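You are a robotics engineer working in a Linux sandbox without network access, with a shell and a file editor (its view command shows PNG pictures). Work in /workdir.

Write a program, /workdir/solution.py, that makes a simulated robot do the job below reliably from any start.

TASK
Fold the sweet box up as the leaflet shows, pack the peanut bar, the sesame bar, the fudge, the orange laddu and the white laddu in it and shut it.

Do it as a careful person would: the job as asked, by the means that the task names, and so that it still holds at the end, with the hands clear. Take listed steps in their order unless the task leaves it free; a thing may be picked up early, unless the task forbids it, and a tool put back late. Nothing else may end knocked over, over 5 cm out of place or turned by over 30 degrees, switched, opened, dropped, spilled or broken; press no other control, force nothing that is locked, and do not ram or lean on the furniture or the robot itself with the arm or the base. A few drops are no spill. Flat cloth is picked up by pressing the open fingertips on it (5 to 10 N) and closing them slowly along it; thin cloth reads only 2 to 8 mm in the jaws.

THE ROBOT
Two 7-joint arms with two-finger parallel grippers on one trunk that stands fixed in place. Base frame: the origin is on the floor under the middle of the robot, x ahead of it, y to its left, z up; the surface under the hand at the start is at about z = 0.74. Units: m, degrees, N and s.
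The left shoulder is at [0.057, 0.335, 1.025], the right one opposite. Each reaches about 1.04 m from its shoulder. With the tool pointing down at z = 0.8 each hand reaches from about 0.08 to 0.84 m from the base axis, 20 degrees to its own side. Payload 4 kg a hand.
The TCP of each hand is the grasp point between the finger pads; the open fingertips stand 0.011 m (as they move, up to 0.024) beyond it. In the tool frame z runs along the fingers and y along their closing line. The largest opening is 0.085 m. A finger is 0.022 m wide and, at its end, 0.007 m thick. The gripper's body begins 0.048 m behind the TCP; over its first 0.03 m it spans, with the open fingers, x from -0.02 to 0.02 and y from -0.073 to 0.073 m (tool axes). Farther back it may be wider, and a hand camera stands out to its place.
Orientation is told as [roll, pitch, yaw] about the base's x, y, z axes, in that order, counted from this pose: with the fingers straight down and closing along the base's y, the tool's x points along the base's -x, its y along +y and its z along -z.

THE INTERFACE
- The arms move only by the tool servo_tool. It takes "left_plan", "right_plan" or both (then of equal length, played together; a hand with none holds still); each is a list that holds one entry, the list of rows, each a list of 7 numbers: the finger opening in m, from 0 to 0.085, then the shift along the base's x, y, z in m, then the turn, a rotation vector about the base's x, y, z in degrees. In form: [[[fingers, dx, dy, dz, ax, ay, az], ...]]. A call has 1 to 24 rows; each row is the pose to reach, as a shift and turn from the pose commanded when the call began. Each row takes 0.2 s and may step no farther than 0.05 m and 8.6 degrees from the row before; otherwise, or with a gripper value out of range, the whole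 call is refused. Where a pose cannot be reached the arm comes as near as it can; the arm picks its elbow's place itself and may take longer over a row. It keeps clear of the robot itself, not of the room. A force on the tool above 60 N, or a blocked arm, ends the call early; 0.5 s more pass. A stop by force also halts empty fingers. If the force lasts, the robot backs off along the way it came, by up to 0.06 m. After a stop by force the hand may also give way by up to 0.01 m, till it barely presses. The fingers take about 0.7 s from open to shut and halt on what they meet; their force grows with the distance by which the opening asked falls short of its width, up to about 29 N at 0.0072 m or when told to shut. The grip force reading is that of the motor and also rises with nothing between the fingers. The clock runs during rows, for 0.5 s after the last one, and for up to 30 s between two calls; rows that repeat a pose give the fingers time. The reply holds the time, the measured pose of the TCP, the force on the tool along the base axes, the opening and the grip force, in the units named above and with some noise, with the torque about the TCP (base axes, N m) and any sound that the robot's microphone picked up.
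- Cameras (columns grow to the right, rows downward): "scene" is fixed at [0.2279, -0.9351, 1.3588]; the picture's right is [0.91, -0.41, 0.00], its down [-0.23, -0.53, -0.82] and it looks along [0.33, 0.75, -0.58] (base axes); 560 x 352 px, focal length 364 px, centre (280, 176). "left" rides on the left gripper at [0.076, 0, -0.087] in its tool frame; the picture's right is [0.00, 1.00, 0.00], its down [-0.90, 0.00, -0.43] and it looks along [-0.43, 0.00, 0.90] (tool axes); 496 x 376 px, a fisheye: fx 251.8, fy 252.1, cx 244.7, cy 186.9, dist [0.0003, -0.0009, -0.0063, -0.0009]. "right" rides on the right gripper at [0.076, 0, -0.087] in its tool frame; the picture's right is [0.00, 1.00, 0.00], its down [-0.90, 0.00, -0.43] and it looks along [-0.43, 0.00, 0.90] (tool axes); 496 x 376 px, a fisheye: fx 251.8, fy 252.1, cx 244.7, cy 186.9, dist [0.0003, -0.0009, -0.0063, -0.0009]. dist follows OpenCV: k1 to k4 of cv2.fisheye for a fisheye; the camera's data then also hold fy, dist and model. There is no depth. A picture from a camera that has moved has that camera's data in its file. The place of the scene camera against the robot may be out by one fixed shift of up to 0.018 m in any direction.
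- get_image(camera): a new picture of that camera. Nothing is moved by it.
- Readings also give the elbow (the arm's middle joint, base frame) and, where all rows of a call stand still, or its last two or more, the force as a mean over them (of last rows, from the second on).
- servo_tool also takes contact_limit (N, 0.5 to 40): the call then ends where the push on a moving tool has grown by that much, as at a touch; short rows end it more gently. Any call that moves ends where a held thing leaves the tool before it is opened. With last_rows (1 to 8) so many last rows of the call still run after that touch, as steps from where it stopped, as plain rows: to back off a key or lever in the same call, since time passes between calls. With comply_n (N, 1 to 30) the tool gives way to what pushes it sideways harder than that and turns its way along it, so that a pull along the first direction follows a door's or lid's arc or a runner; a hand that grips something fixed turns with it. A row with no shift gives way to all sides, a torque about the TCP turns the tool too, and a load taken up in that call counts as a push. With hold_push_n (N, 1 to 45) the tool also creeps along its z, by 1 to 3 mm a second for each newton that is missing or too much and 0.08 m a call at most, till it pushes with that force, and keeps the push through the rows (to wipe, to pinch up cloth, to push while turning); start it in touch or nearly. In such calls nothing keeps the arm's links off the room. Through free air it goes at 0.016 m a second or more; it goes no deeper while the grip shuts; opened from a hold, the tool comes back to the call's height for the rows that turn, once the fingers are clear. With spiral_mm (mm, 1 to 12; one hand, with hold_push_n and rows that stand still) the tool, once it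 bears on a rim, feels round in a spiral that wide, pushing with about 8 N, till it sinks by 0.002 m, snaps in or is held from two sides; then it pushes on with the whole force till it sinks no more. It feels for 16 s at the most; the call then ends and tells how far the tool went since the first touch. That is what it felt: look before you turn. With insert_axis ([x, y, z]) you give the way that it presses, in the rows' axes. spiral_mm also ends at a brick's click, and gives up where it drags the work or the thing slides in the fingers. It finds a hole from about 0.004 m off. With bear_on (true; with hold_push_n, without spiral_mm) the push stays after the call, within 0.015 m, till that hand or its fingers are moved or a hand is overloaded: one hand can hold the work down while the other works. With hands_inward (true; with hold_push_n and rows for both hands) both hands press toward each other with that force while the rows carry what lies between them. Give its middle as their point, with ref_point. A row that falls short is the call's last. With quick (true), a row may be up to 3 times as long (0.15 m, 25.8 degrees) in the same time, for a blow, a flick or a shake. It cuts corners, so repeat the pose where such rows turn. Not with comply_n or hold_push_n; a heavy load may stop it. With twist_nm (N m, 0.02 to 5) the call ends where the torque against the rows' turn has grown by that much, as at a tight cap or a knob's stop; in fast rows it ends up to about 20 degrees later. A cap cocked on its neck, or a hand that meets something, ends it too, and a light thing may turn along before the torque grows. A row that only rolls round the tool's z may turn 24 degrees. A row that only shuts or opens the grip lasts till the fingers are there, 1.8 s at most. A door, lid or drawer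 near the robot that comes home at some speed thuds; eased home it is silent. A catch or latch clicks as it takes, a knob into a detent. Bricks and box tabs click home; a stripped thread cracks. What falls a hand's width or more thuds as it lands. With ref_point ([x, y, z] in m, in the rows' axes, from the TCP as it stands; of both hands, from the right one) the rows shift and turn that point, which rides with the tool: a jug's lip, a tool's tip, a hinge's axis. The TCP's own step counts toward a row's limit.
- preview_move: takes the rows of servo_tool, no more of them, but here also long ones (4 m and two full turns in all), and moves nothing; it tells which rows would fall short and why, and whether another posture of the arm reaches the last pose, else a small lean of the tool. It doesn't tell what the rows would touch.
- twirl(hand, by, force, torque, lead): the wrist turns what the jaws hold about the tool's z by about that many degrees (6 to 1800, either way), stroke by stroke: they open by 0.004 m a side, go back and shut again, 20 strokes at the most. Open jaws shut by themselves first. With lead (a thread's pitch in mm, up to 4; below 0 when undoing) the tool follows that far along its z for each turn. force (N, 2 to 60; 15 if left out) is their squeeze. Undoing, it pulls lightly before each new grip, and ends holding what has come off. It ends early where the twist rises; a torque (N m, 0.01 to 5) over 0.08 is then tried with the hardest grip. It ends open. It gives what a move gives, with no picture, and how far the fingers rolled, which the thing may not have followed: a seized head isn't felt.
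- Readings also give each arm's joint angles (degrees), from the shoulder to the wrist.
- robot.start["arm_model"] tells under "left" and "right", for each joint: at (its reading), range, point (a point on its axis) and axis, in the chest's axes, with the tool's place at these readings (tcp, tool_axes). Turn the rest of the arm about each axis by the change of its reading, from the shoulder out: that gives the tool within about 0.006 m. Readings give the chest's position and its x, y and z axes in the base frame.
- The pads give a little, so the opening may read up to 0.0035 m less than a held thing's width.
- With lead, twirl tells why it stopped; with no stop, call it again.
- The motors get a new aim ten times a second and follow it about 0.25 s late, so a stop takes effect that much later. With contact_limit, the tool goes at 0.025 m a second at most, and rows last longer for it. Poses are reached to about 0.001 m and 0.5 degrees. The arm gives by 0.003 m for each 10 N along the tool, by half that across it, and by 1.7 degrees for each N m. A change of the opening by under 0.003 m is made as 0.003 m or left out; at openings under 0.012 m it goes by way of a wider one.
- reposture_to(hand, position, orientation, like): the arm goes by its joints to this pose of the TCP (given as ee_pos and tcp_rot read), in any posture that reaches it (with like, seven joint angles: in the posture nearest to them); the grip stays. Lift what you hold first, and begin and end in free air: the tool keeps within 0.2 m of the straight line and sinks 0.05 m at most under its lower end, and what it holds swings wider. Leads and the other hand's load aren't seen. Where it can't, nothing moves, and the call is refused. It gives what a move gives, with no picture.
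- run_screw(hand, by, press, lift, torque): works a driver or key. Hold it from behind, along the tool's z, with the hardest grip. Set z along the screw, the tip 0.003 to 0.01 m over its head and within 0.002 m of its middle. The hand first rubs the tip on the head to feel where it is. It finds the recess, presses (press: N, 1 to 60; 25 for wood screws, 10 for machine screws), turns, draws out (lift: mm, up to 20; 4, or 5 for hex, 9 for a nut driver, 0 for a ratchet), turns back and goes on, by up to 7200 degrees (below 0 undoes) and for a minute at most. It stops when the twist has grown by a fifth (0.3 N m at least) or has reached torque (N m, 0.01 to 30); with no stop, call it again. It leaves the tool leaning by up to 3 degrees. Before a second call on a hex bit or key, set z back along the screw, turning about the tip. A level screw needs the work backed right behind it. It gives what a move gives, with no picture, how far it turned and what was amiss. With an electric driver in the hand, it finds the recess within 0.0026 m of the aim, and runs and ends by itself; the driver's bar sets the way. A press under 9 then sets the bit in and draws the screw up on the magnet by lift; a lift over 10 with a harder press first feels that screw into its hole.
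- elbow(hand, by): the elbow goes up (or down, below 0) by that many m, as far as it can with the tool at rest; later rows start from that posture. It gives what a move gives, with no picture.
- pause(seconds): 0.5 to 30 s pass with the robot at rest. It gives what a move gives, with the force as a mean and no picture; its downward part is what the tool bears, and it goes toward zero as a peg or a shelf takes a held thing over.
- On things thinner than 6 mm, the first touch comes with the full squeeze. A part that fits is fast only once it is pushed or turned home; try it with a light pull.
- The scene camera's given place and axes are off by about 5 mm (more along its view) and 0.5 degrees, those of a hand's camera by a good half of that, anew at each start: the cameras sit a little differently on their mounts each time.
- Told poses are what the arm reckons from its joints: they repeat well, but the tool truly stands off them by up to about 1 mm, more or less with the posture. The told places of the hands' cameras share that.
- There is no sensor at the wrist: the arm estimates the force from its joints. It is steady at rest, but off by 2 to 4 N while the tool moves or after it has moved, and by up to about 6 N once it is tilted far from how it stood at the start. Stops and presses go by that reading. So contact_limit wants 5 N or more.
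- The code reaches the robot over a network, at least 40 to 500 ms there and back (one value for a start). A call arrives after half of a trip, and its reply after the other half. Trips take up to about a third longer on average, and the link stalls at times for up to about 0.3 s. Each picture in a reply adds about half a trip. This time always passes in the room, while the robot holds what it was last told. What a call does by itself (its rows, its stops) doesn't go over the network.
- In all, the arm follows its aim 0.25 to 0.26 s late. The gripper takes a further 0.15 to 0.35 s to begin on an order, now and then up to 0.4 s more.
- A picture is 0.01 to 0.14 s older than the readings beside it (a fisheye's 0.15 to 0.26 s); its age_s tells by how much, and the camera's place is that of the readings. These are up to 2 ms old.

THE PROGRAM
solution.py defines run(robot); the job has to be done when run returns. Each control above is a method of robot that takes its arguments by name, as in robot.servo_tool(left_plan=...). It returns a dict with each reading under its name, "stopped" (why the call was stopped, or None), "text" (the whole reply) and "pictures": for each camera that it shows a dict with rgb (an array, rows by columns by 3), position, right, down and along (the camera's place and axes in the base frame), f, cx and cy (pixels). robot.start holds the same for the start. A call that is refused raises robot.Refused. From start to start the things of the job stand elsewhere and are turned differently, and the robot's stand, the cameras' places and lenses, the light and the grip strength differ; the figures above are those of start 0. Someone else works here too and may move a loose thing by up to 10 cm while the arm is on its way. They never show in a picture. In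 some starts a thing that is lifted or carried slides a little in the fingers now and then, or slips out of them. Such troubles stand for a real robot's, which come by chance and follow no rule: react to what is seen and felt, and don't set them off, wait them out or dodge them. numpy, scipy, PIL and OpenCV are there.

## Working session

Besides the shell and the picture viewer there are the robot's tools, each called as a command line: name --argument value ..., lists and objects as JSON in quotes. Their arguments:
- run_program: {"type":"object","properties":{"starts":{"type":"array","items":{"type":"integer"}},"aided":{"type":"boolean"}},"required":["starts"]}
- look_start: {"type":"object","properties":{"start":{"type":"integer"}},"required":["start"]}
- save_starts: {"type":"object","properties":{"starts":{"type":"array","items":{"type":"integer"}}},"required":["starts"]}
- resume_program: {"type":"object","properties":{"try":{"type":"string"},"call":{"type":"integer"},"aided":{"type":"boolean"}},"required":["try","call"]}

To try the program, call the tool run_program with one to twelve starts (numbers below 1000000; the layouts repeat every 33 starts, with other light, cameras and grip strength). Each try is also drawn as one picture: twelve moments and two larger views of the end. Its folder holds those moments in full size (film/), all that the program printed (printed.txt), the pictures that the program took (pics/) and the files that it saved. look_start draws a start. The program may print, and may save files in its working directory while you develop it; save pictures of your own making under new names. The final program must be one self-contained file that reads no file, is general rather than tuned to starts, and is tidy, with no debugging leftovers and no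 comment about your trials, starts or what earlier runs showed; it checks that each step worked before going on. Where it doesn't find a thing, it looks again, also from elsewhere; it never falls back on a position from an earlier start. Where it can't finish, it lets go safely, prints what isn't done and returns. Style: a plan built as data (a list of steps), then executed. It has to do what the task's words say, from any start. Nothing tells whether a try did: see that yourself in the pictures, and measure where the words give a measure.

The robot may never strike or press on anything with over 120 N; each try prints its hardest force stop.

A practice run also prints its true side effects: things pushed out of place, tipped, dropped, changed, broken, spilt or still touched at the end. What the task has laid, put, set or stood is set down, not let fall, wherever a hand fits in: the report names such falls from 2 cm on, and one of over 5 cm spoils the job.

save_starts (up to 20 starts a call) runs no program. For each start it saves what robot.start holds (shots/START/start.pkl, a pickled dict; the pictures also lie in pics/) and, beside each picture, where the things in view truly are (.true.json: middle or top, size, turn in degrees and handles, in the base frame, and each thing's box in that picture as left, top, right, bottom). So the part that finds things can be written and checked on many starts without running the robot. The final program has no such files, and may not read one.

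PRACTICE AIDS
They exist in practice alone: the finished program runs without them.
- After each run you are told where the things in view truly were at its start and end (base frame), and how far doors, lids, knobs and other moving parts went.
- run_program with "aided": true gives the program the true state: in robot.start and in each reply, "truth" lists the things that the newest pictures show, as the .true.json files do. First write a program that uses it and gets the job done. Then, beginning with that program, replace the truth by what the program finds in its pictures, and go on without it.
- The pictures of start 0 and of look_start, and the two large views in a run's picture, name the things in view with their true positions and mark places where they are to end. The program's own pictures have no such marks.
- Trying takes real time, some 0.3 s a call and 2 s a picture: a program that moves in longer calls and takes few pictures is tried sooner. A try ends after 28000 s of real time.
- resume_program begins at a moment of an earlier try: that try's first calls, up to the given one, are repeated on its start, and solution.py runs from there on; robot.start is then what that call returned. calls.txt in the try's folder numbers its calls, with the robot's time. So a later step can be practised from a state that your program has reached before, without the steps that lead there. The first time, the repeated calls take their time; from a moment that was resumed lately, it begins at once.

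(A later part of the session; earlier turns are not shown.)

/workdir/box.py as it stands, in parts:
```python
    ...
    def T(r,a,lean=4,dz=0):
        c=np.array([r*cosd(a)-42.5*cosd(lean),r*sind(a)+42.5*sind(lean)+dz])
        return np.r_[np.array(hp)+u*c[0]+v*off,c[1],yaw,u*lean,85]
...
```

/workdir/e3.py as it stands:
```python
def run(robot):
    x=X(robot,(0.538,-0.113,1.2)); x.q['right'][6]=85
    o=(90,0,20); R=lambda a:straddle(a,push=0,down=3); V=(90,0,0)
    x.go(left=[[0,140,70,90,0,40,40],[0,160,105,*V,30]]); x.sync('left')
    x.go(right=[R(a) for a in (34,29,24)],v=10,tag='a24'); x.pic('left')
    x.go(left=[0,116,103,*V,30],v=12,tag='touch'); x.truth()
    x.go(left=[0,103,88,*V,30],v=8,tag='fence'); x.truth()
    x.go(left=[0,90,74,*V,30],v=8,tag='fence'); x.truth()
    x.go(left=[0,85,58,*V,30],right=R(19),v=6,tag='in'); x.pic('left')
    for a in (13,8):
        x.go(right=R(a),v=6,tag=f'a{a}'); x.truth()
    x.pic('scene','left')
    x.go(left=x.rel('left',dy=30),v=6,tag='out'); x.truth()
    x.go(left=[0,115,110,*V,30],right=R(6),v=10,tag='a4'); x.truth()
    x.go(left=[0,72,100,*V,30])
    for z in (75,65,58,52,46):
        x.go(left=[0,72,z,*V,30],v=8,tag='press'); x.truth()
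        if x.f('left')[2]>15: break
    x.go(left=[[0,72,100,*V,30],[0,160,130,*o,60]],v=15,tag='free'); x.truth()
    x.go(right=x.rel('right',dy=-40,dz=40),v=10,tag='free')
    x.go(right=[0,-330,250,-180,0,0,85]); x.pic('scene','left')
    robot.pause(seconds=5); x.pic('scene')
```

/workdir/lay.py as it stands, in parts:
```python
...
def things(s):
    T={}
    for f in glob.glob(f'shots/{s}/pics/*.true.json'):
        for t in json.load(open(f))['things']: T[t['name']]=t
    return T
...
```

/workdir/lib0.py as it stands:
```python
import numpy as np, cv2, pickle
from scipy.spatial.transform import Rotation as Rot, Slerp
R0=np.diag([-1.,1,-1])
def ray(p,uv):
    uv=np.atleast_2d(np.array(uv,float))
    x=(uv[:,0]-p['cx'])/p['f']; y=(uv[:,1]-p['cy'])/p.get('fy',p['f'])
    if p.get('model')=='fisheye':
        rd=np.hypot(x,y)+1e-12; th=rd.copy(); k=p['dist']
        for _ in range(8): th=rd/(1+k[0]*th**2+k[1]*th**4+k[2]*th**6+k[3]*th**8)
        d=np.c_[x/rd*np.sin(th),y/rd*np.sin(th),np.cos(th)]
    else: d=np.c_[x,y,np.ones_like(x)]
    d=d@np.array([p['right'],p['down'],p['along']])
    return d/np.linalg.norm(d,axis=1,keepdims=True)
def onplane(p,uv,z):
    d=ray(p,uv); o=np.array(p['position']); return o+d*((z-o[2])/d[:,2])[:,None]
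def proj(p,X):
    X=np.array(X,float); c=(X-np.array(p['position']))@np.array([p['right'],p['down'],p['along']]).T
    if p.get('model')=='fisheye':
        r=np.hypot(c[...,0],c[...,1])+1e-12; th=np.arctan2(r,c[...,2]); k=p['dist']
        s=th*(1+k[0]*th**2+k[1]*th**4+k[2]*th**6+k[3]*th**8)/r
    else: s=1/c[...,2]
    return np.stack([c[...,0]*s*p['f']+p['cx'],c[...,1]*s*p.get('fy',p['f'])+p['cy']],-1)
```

View /workdir/tmp/m.png

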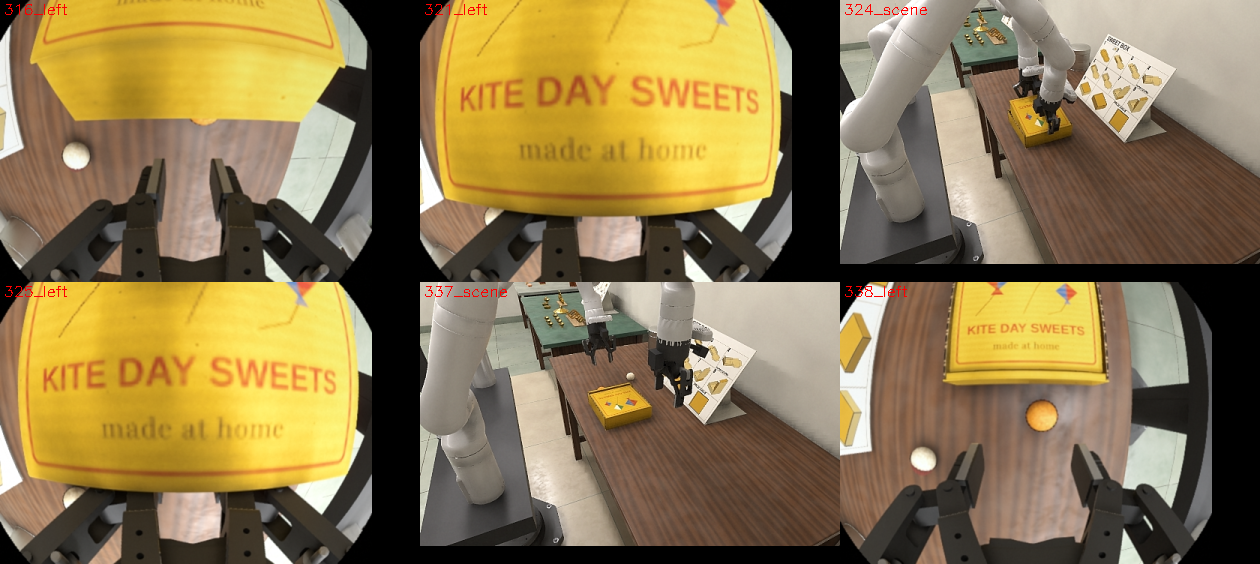

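```bash
cd /workdir && cp e3.py e_close.py
cat lay.py | head -40; python3 - <<'E'
import pickle,cv2,numpy as np
from lib0 import *
ims=[]
xs=np.arange(1.15,0.3,-0.004); ys=np.arange(0.75,-0.85,-0.004)
G=np.stack([*np.meshgrid(xs,ys,indexing='ij'),np.full((len(xs),len(ys)),0.742)],-1)
for s in range(0,33):
    p=pickle.load(open(f'shots/{s}/start.pkl','rb'))['pictures']['scene']
    uv=proj(p,G).astype(np.float32); im=cv2.remap(np.ascontiguousarray(p['rgb'][...,::-1]),uv[...,0],uv[...,1],1)
    P=lambda x,y:(int((0.75-y)/.004),int((1.15-x)/.004))
    cv2.rectangle(im,P(.39,-.58),P(.73,.06),(255,255,255),1); cv2.putText(im,str(s),(3,14),0,.5,(0,0,255),1); ims.append(im)
ims+=[ims[0]*0]*2
cv2.imwrite('tmp/m.png',np.vstack([np.hstack(ims[i:i+5]) for i in range(0,35,5)]))
E
```

```text
import json,glob,numpy as np,cv2,pickle
exec(open('base.py').read()); exec(open('box.py').read())
def things(s):
    T={}
    for f in glob.glob(f'shots/{s}/pics/*.true.json'):
        for t in json.load(open(f))['things']: T[t['name']]=t
    return T
SW=['peanut bar','sesame bar','fudge','orange laddu','white laddu']
if __name__=='__main__':
    M=np.full((6*200,6*290,3),255,np.uint8)
    for s in range(33):
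        T=things(s); im=M[s//6*200:s//6*200+200,s%6*290:s%6*290+290]
        px=lambda P:np.int32([[(0.55-p[1])*220,(1.1-p[0])*220] for p in P])
        b=T['sweet box']; R=rz(b['yaw']-180)[:2,:2]
        for n,p in PANELS.items(): cv2.fillPoly(im,[px(np.array(p[3])@R.T/1000+b['centre'][:2])],(0,200,255) if n!='base' else (0,160,220))
        o=f"{s:2d} box {b['centre'][0]:.2f} {b['centre'][1]:.2f} {(b['yaw'])%360-180:4.0f} |"
        for n,c in zip(SW,[(0,60,140),(120,160,180),(0,180,0),(0,100,255),(150,150,150)]):
            if n not in T: o+='      --      '; continue
            t=T[n]; a,l=t['size'][0]/2,t['size'][1]/2
            cv2.fillPoly(im,[px(np.array([(a,l),(-a,l),(-a,-l),(a,-l)])@rz(t['yaw'])[:2,:2].T+t['centre'][:2])],c)
            o+=f" {t['centre'][0]:.2f},{t['centre'][1]:5.2f}"+(f"({np.hypot(t['centre'][0]-.06,t['centre'][1]-.33):.2f})" if np.hypot(t['centre'][0]-.06,t['centre'][1]-.33)>.7 else '')
        for y in (.33,-.33): cv2.circle(im,tuple(px([(0.06,y)])[0]),int(.72*220),(200,200,200))
        cv2.putText(im,str(s),(3,15),0,.5,0); cv2.rectangle(im,(0,0),(289,199),0)
    cv2.imwrite('tmp/m.png',M)
```

View /workdir/tmp/m.png

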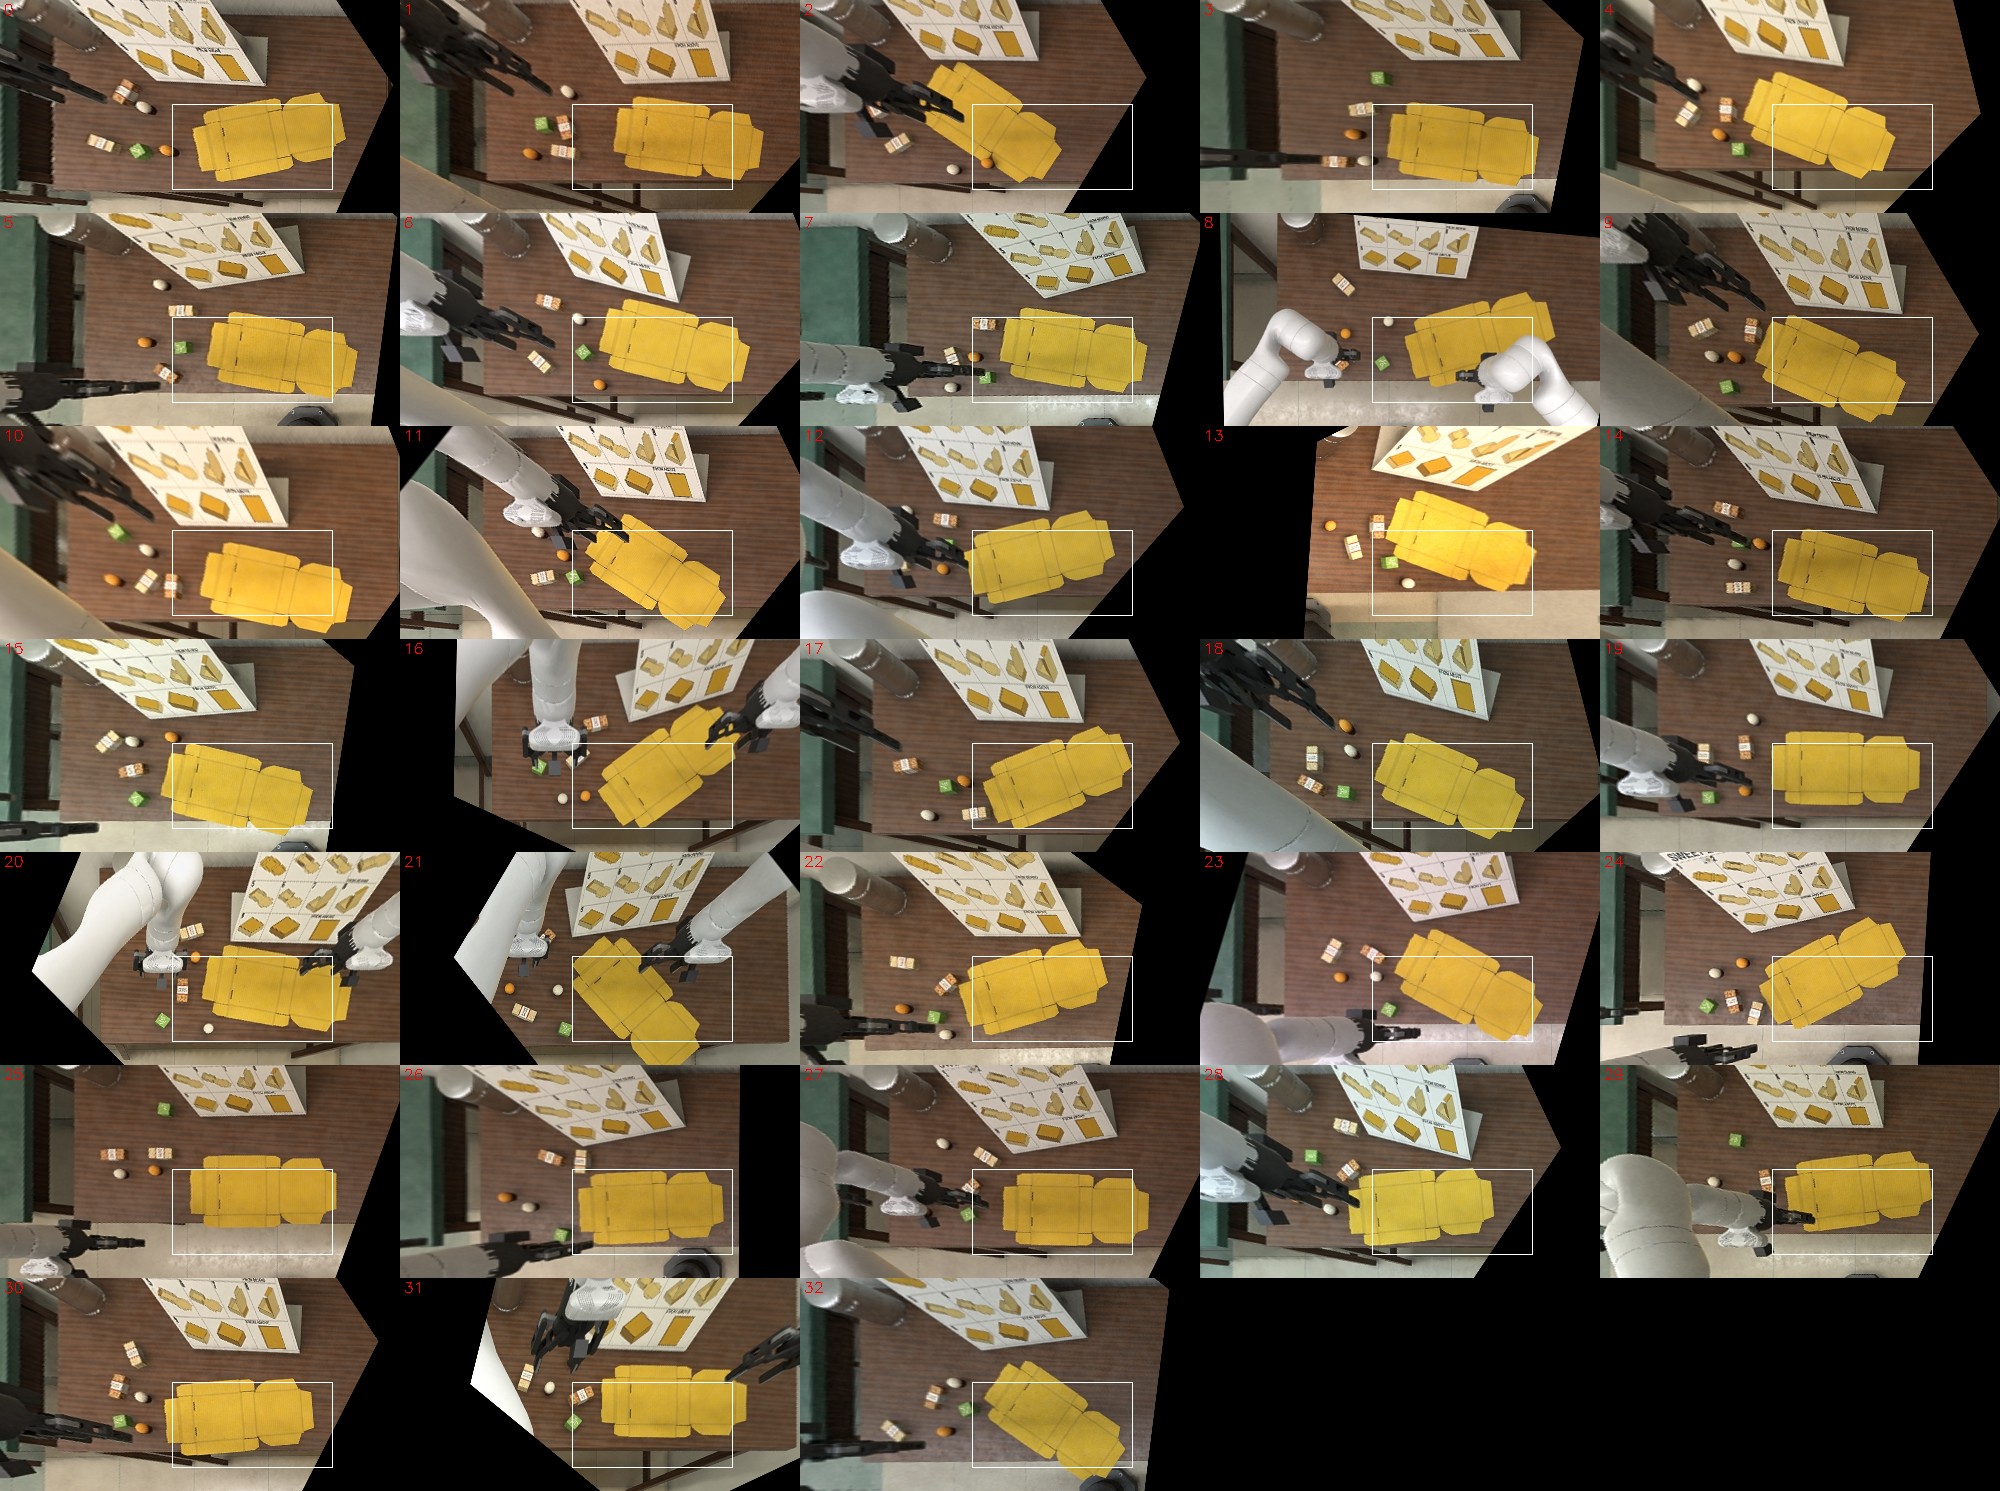

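```bash
cd /workdir && python3 - <<'E'
import pickle,cv2,numpy as np
from lib0 import *
ims=[]
for s in range(0,33):
    d=pickle.load(open(f'shots/{s}/start.pkl','rb'))
    p=d['pictures']['left']
    if s in (0,7,13):
        R=Rot.from_euler('xyz',d['left_tcp_rot'],degrees=True).as_matrix()@R0
        print({k:(np.round(v,4).tolist() if k not in('model',) else v) for k,v in p.items() if k!='rgb'}, np.round(R.T@(np.array(p['position'])-d['left_ee_pos']),4))
    if s<24: ims.append(cv2.resize(p['rgb'][...,::-1],None,fx=.55,fy=.55,interpolation=cv2.INTER_AREA))
cv2.imwrite('tmp/m.png',np.vstack([np.hstack(ims[i:i+6]) for i in range(0,24,6)]))
A=np.array([[*d['left_ee_pos'],*d['right_ee_pos'],d['left_tcp_rot'][2],d['right_tcp_rot'][2],*d['chest position']] for d in (pickle.load(open(f'shots/{s}/start.pkl','rb')) for s in range(33))])
print(A.min(0).round(3),A.max(0).round(3),list(d))
from lay import things
print({things(s)['sweet box']['foot_top_z'][0] for s in range(33)},{tuple(things(s)['sweet box']['size']) for s in range(33)})
for n in ['peanut bar','sesame bar','fudge','orange laddu','white laddu']: print(n,{tuple(things(s)[n]['size']) for s in range(33) if n in things(s)})
print({n for s in range(33) for n in things(s) if 'sweet box' not in n})
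E
```

```text
{'position': [0.4782, 0.2902, 1.0696], 'right': [0.0015, 1.0, -0.0009], 'down': [0.9024, -0.001, 0.431], 'along': [0.431, -0.0014, -0.9024], 'f': 251.8, 'cx': 244.7, 'cy': 186.9, 'fy': 252.1, 'dist': [0.0003, -0.0009, -0.0063, -0.0009], 'model': 'fisheye', 'age_s': 0.202} [ 0.0771 -0.0012 -0.0867]
{'position': [0.3623, 0.1367, 1.1393], 'right': [0.0013, 1.0, 0.0016], 'down': [0.9033, -0.0019, 0.4292], 'along': [0.4292, 0.0008, -0.9033], 'f': 251.8, 'cx': 244.7, 'cy': 186.9, 'fy': 252.1, 'dist': [0.0003, -0.0009, -0.0063, -0.0009], 'model': 'fisheye', 'age_s': 0.231} [ 0.0767 -0.0011 -0.0867]
{'position': [0.3624, 0.1343, 1.1521], 'right': [0.0015, 1.0, -0.0007], 'down': [0.9016, -0.0011, 0.4327], 'along': [0.4327, -0.0012, -0.9016], 'f': 251.8, 'cx': 244.7, 'cy': 186.9, 'fy': 252.1, 'dist': [0.0003, -0.0009, -0.0063, -0.0009], 'model': 'fisheye', 'age_s': 0.221} [ 0.077  -0.0012 -0.0865]
[ 0.434  0.123  0.975  0.413 -0.339  0.972 -0.1   -0.2   -0.    -0.
  1.024] [ 0.555  0.416  1.078  0.552 -0.069  1.082  0.1    0.1    0.     0.
  1.025] ['stopped', 'text', 't', 'left_ee_pos', 'left_tcp_rot', 'left_contact_force', 'left_moment', 'left_width', 'left_gripper_force', 'left_joint angles', 'left_elbow', 'right_ee_pos', 'right_tcp_rot', 'right_contact_force', 'right_moment', 'right_width', 'right_gripper_force', 'right_joint angles', 'right_elbow', 'chest position', 'chest axes', 'pictures', 'arm_model']
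{0.74} {(0.183, 0.193, 0.003)}
peanut bar {(0.04, 0.09, 0.02)}
sesame bar {(0.04, 0.09, 0.02)}
fudge {(0.044, 0.044, 0.022)}
orange laddu {(0.041, 0.041, 0.033)}
white laddu {(0.041, 0.041, 0.033)}
{'sesame bar', 'peanut bar', 'white laddu', 'fudge', 'orange laddu'}
```

View /workdir/tmp/m.png

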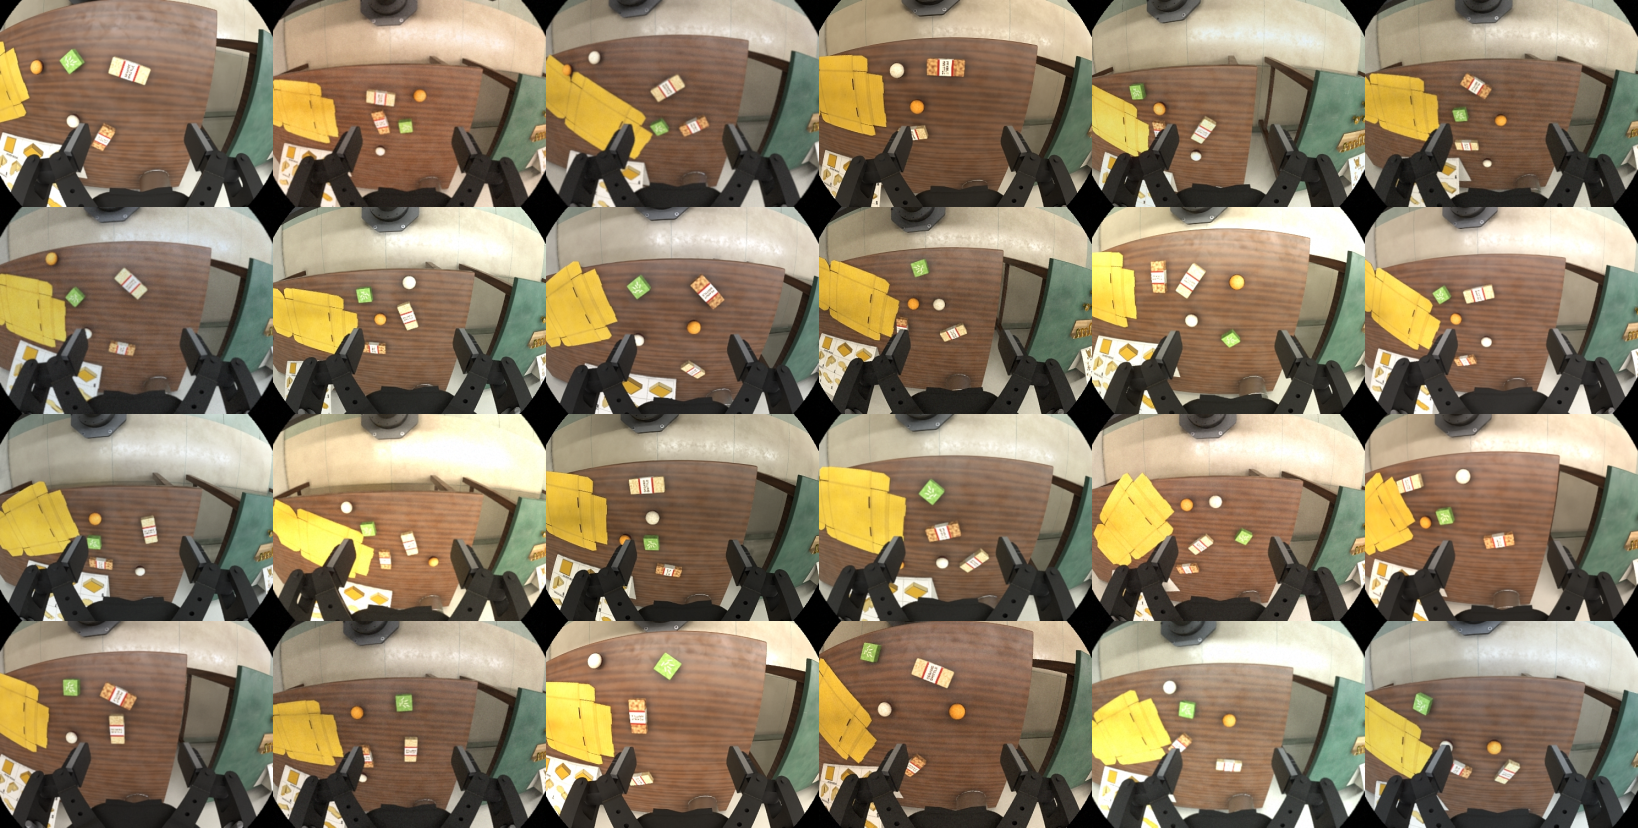

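```bash
cd /workdir && python3 - <<'E'
import pickle,cv2,numpy as np,glob
def crop(f,x,y,w=120,h=90,s=4): return cv2.resize(cv2.imread(f)[y:y+h,x:x+w],None,fx=s,fy=s,interpolation=cv2.INTER_CUBIC)
A=[crop('runs/028_start0/pics/271_left.png',90,10),crop('runs/029_start0/pics/298_left.png',100,100),crop('shots/15/pics/000_left.png',60,90),
   crop('runs/029_start0/pics/267_left.png',370,200),crop('shots/3/pics/000_left.png',130,80,160,120,3),crop('shots/10/pics/000_left.png',60,95,160,120,3)]
cv2.imwrite('tmp/m.png',np.vstack([np.hstack(A[:3]),np.hstack(A[3:])]))
E
ls runs/*/pics/*right.png | awk -F/ '{print $2}' | uniq -c | tr '\n' ' '
```

```text
     10 003_start0       8 004_start0       6 005_start0       4 006_start0       4 007_start0       3 008_start0       2 009_start0       3 010_start0       2 011_start0       1 012_start0       3 013_start0       2 014_start0       3 015_start0       1 016_start0       2 020_start0       2 021_start0       3 022_start0       1 025_start0 
```

View /workdir/tmp/m.png

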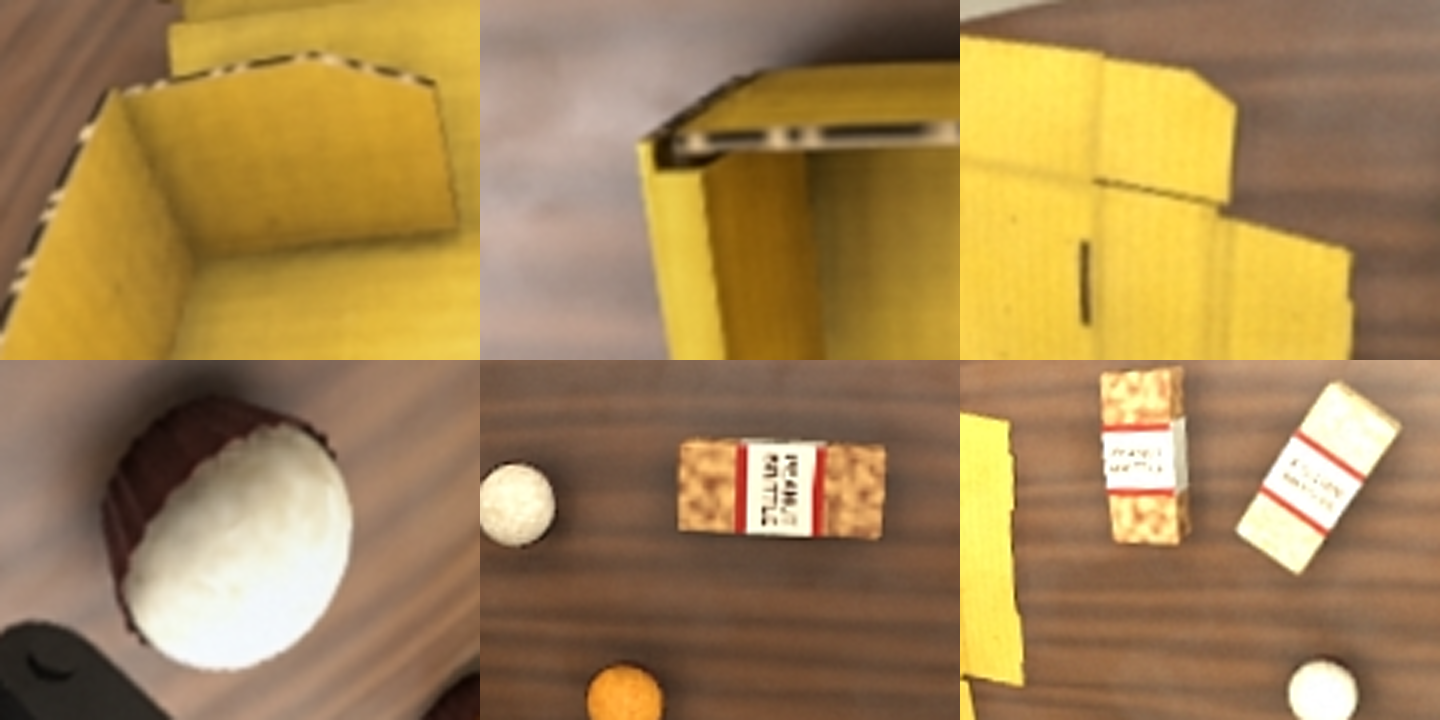

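```bash
cd /workdir && for r in 015 019 021 022; do echo "## $r"; sed -n '/^def run/,$p' runs/${r}_start0/solution.py | head -16 | cut -c1-230; done; head -12 runs/015_start0/log.txt | cut -c1-150; sed -n 1,22p runs/021_start0/log.txt | cut -c1-130
```

```text
## 015
def run(robot):
    x=X(robot); f0=np.r_[x.o[:2],x.yaw]; f1=np.array([0.50,-0.26,0])
    x.go(left=[0,125,70,*LH,0],right=[0,-170,70,0,0,0,0])
    x.go(left=[0,125,15,*LH,0],right=[0,-170,10,0,0,0,0])
    x.go(left=[0,125,2,*LH,0],right=[0,-170,-2,0,0,0,0],v=5,tag='down')
    reframe(x,f1)
    x.go(left=[0,125,2,*LH,0],right=[0,-170,-2,0,0,0,0],v=10,tag='drag'); x.truth()
    up(x,'left','right'); x.pic('right'); trueframe(x)
    hold(x,'left',(35,45),LH,20)
    P=lambda a,**k:paddle('side-',51,a,-15,0,lean=np.interp(a,(20,80),(25,0)),**k)
    q=P(0,push=-15); x.go(right=[q+[0,0,90,0,0,0,0],q],tag='near')
    x.go(right=[P(a,push=np.interp(a,(0,10,40,70),(1,4,4,1))) for a in range(0,91,10)],v=10,tag='90'); x.truth()
    x.go(right=[P(a) for a in range(100,146,15)],v=10,tag='145'); x.truth()
    x.go(right=[P(a) for a in range(130,50,-15)],v=15,tag='back'); x.truth()
    up(x,'left','right')
    x.go(left=[-35,45,75,*LH,0],right=[30,-120,110,-90,0,0,85])
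## 019
def run(robot):
    x=X(robot,(0.507,-0.258,4)); x.force('right',(0,0,25))
    frontup(x); x.pic('left')
    E=lambda a:np.r_[0,96.6+106*cosd(a)+1.5*sind(a)+6.5+30,1.5+106*sind(a)-11,180,0,0,60]
    x.go(left=[E(a) for a in range(30,91,15)],v=15,tag='up'); x.truth()
    for a in (30,60,90):
        x.go(left=[roll(a-15,20),roll(a,20)],v=6,tag=f'r{a}'); x.truth()
    x.pic('left','scene')
    for a,g in ((105,12),(120,4),(135,1),(150,0),(165,0),(180,0),(180,-4)):
        x.go(left=roll(a,g),v=3,tag=f'r{a}'); x.truth(); x.p('grip',x.r['left_gripper_force'])
        if x.r['stopped']: break
    x.pic('left')
    x.go(left=x.rel('left',w=40)); x.truth(); up(x,'left',z=130); x.pic('left','scene')
## 021
def run(robot):
    x=X(robot,(0.507,-0.2605,4))
    x.force('right',(0,0,25),n=2)
    def g(tag,q,v=3):
        x.go(left=q,v=v,tag=tag); x.truth(); x.p('grip',x.r['left_gripper_force'])
    g('deep',[0,85,8,180,0,0,26])
    g('sq',[0,88,8,180,0,0,20])
    g('sq',[0,91,9,180,0,0,14])
    g('sq',[0,93.5,10,180,0,0,8])
    if x.r['left_width']>0.012: g('sq',[0,95,14,180,0,0,0])
    if x.r['left_width']>0.012: g('sq',[0,97,22,180,0,0,0])
    x.pic('left')
    x.go(left=x.rel('left',w=30)); x.truth()
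    if x.ang('inner wall')<80: return
    up(x,'left','right',z=110); x.pic('left')
    o=(0,0,-10)
## 022
def run(robot):
    x=X(robot)
    x.go(left=[[0,88,90,270,0,0,80],[0,88,60,270,0,0,80]],right=[-100,-250,120,0,0,0,70])
    x.go(left=[0,88,44,270,0,0,80],v=4,tag='seat'); x.truth()
    x.go(left=[[0,88,75,270,0,0,80],[0,93.3,75,180,0,0,35],[0,93.3,25,180,0,0,35]]); x.truth()
    x.go(left=[[0,93.3,25,180,0,0,7]]*3,tag='pinch'); x.p(x.r['left_gripper_force'])
    reframe(x,(0.55,-0.135,0)); x.go(left=[0,93.3,25,180,0,0,7],v=15,tag='moved')
    x.go(left=[[0,93.3,25,180,0,0,35]]*3); up(x,'left'); x.pic('right'); trueframe(x)
    LL=(120,-18,32)
    for name,sx,yaw in (('wing-',-1,0),('wing+',1,-180)):
        hold(x,'left',(-35*sx,-205),LL,30)
        P=lift(x,'right',name,41.2,-256,yaw,70,170,13); crease(x,'right',name,41.2,-256,yaw,175,w=70,e0=5)
        x.go(right=[P(a) for a in range(150,60,-20)],v=15,tag='back'); x.truth(); up(x,'left','right')
        x.go(right=[0,-380,120,yaw-90,0,0,70]); x.pic('right','scene'); trueframe(x)
    hold(x,'left',(0,-215),LL,30)
    P=lift(x,'right','flap',42,0,-270,70,105,12)
 t=4 L -0.5 124.5 70.5 |112 -12 30 w0.0 fl(-1 1 0) R -0.7 -170.3 69.8 |-0 -0 -0 w0.0 fr(1 -1 0)
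 t=6 L 0.1 125.2 15.3 |112 -12 30 w0.0 fl(-1 -0 -0) R 0.2 -169.2 9.8 |0 0 0 w0.0 fr(-0 0 0)
down t=7 L -0.0 124.9 8.5 |112 -12 30 w0.0 fl(-2 3 9) R 0.0 -169.6 2.3 |0 -0 -0 w0.0 fr(-1 -1 8)
drag t=10 L 3.3 123.5 8.4 |112 -13 31 w0.0 fl(2 -0 6) R 4.0 -169.4 2.4 |0 -1 -0 w0.0 fr(6 -1 8)
     T box[16. -2.  2.] y4 t0 bw=-0 fw=-0 iw=-0 l=0 lfe=0 rbe=0 rfe=0 rlw=0 wt=0
 t=11 L 0.1 124.9 89.9 |112 -12 30 w0.0 fl(-1 0 0) R -0.6 -170.2 90.5 |-0 -0 -0 w0.0 fr(1 -1 -1)
     T box[15. -2.  2.] y4 t0 bw=-0 fw=-0 iw=-0 l=0 lfe=0 rbe=0 rfe=0 rlw=0 wt=0
frame [ 0.515 -0.262  0.74 ] 4.0 [[1.0, 0.07, 0.0], [-1.0, -0.07, 0.0]]
 t=13 L 34.6 45.1 17.2 |112 -12 30 w0.0 fl(-2 0 0) fr(-0 -1 -0)
hold t=14 L 36.2 43.6 8.3 |112 -12 31 w0.0 fl(-4 7 17) fr(-0 -1 -0)
force t=15 L 36.2 43.6 8.5 |112 -13 31 w0.0 fl(1 -1 16) fr(-0 -1 -0)
force t=16 L 36.1 43.7 8.3 |112 -13 31 w0.0 fl(-2 3 20) fr(-0 -1 -1)
force t=144 fl(-1 -0 0) R 0.6 -58.2 3.2 |-45 -2 -9 w0.0 fr(-7 -1 25)
force t=145 fl(-1 -0 0) R 0.6 -58.2 3.2 |-45 -2 -9 w0.0 fr(-2 -1 24)
deep t=147 L 2.3 85.0 13.0 |180 -0 0 w25.2 fl(-0 3 7) fr(-1 -1 23)
     T box[-0. -0.  1.] y0 t0 bw=0 fw=89 iw=61 l=-0 lbe=-38 llw=0 ls=90 rbe=-36 rlw=0 rs=90 wt=97
grip 3.0
sq t=148 L 2.2 85.7 12.2 |180 -0 1 w23.6 fl(2 -1 3) fr(-2 -1 24)
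     T box[-0. -0.  1.] y0 t0 bw=0 fw=89 iw=64 l=-0 lbe=-38 llw=0 ls=90 rbe=-36 rlw=0 rs=90 wt=96
grip 11.5
sq t=149 L 2.3 87.4 12.3 |180 -0 1 w20.3 fl(2 -4 2) fr(-2 -1 24)
     T box[-0. -0.  1.] y0 t0 bw=0 fw=89 iw=80 l=-0 lbe=-38 llw=0 ls=90 rbe=-36 rlw=0 rs=90 wt=85
grip 24.4
sq t=151 L 1.8 90.1 12.8 |180 -0 1 w15.7 fl(2 -5 1) fr(-2 -0 24)
     T box[-0. -0.  1.] y0 t0 bw=0 fw=89 iw=98 l=-0 lbe=-38 llw=0 ls=90 rbe=-36 rlw=0 rs=89 wt=74
grip 20.1
sq t=152 L 0.8 93.3 12.9 |180 -0 -0 w9.2 fl(1 -3 -3) fr(-2 0 24)
     T box[0. 0. 1.] y0 t0 bw=0 fw=90 iw=110 l=-0 lbe=-38 llw=0 ls=90 rbe=-36 rlw=0 rs=89 wt=70
grip 28.7
     T box[0. 0. 1.] y0 t0 bw=0 fw=90 iw=110 l=-0 lbe=-38 lfe=90 ls=90 rbe=-36 rlw=0 rs=89 wt=70
 t=154 L 1.1 94.6 14.3 |180 -0 -0 w30.1 fl(0 -0 -0) fr(-2 0 24)
     T box[0. 0. 1.] y0 t0 bw=0 fw=90 iw=101 l=-0 lbe=-38 lfe=90 ls=90 rbe=-36 rlw=0 rs=89 wt=78
 t=155 L 0.3 94.2 110.3 |180 -0 -0 w30.1 fl(1 0 -0) R -3.8 -59.1 109.3 |-45 -1 -10 w0.0 fr(-0 -0 -0)
     T box[-3. -0.  2.] y0 t0 bw=-0 fw=90 iw=100 l=-0 lbe=-38 ls=90 rbe=-36 rlw=0 rs=89 wt=78
```

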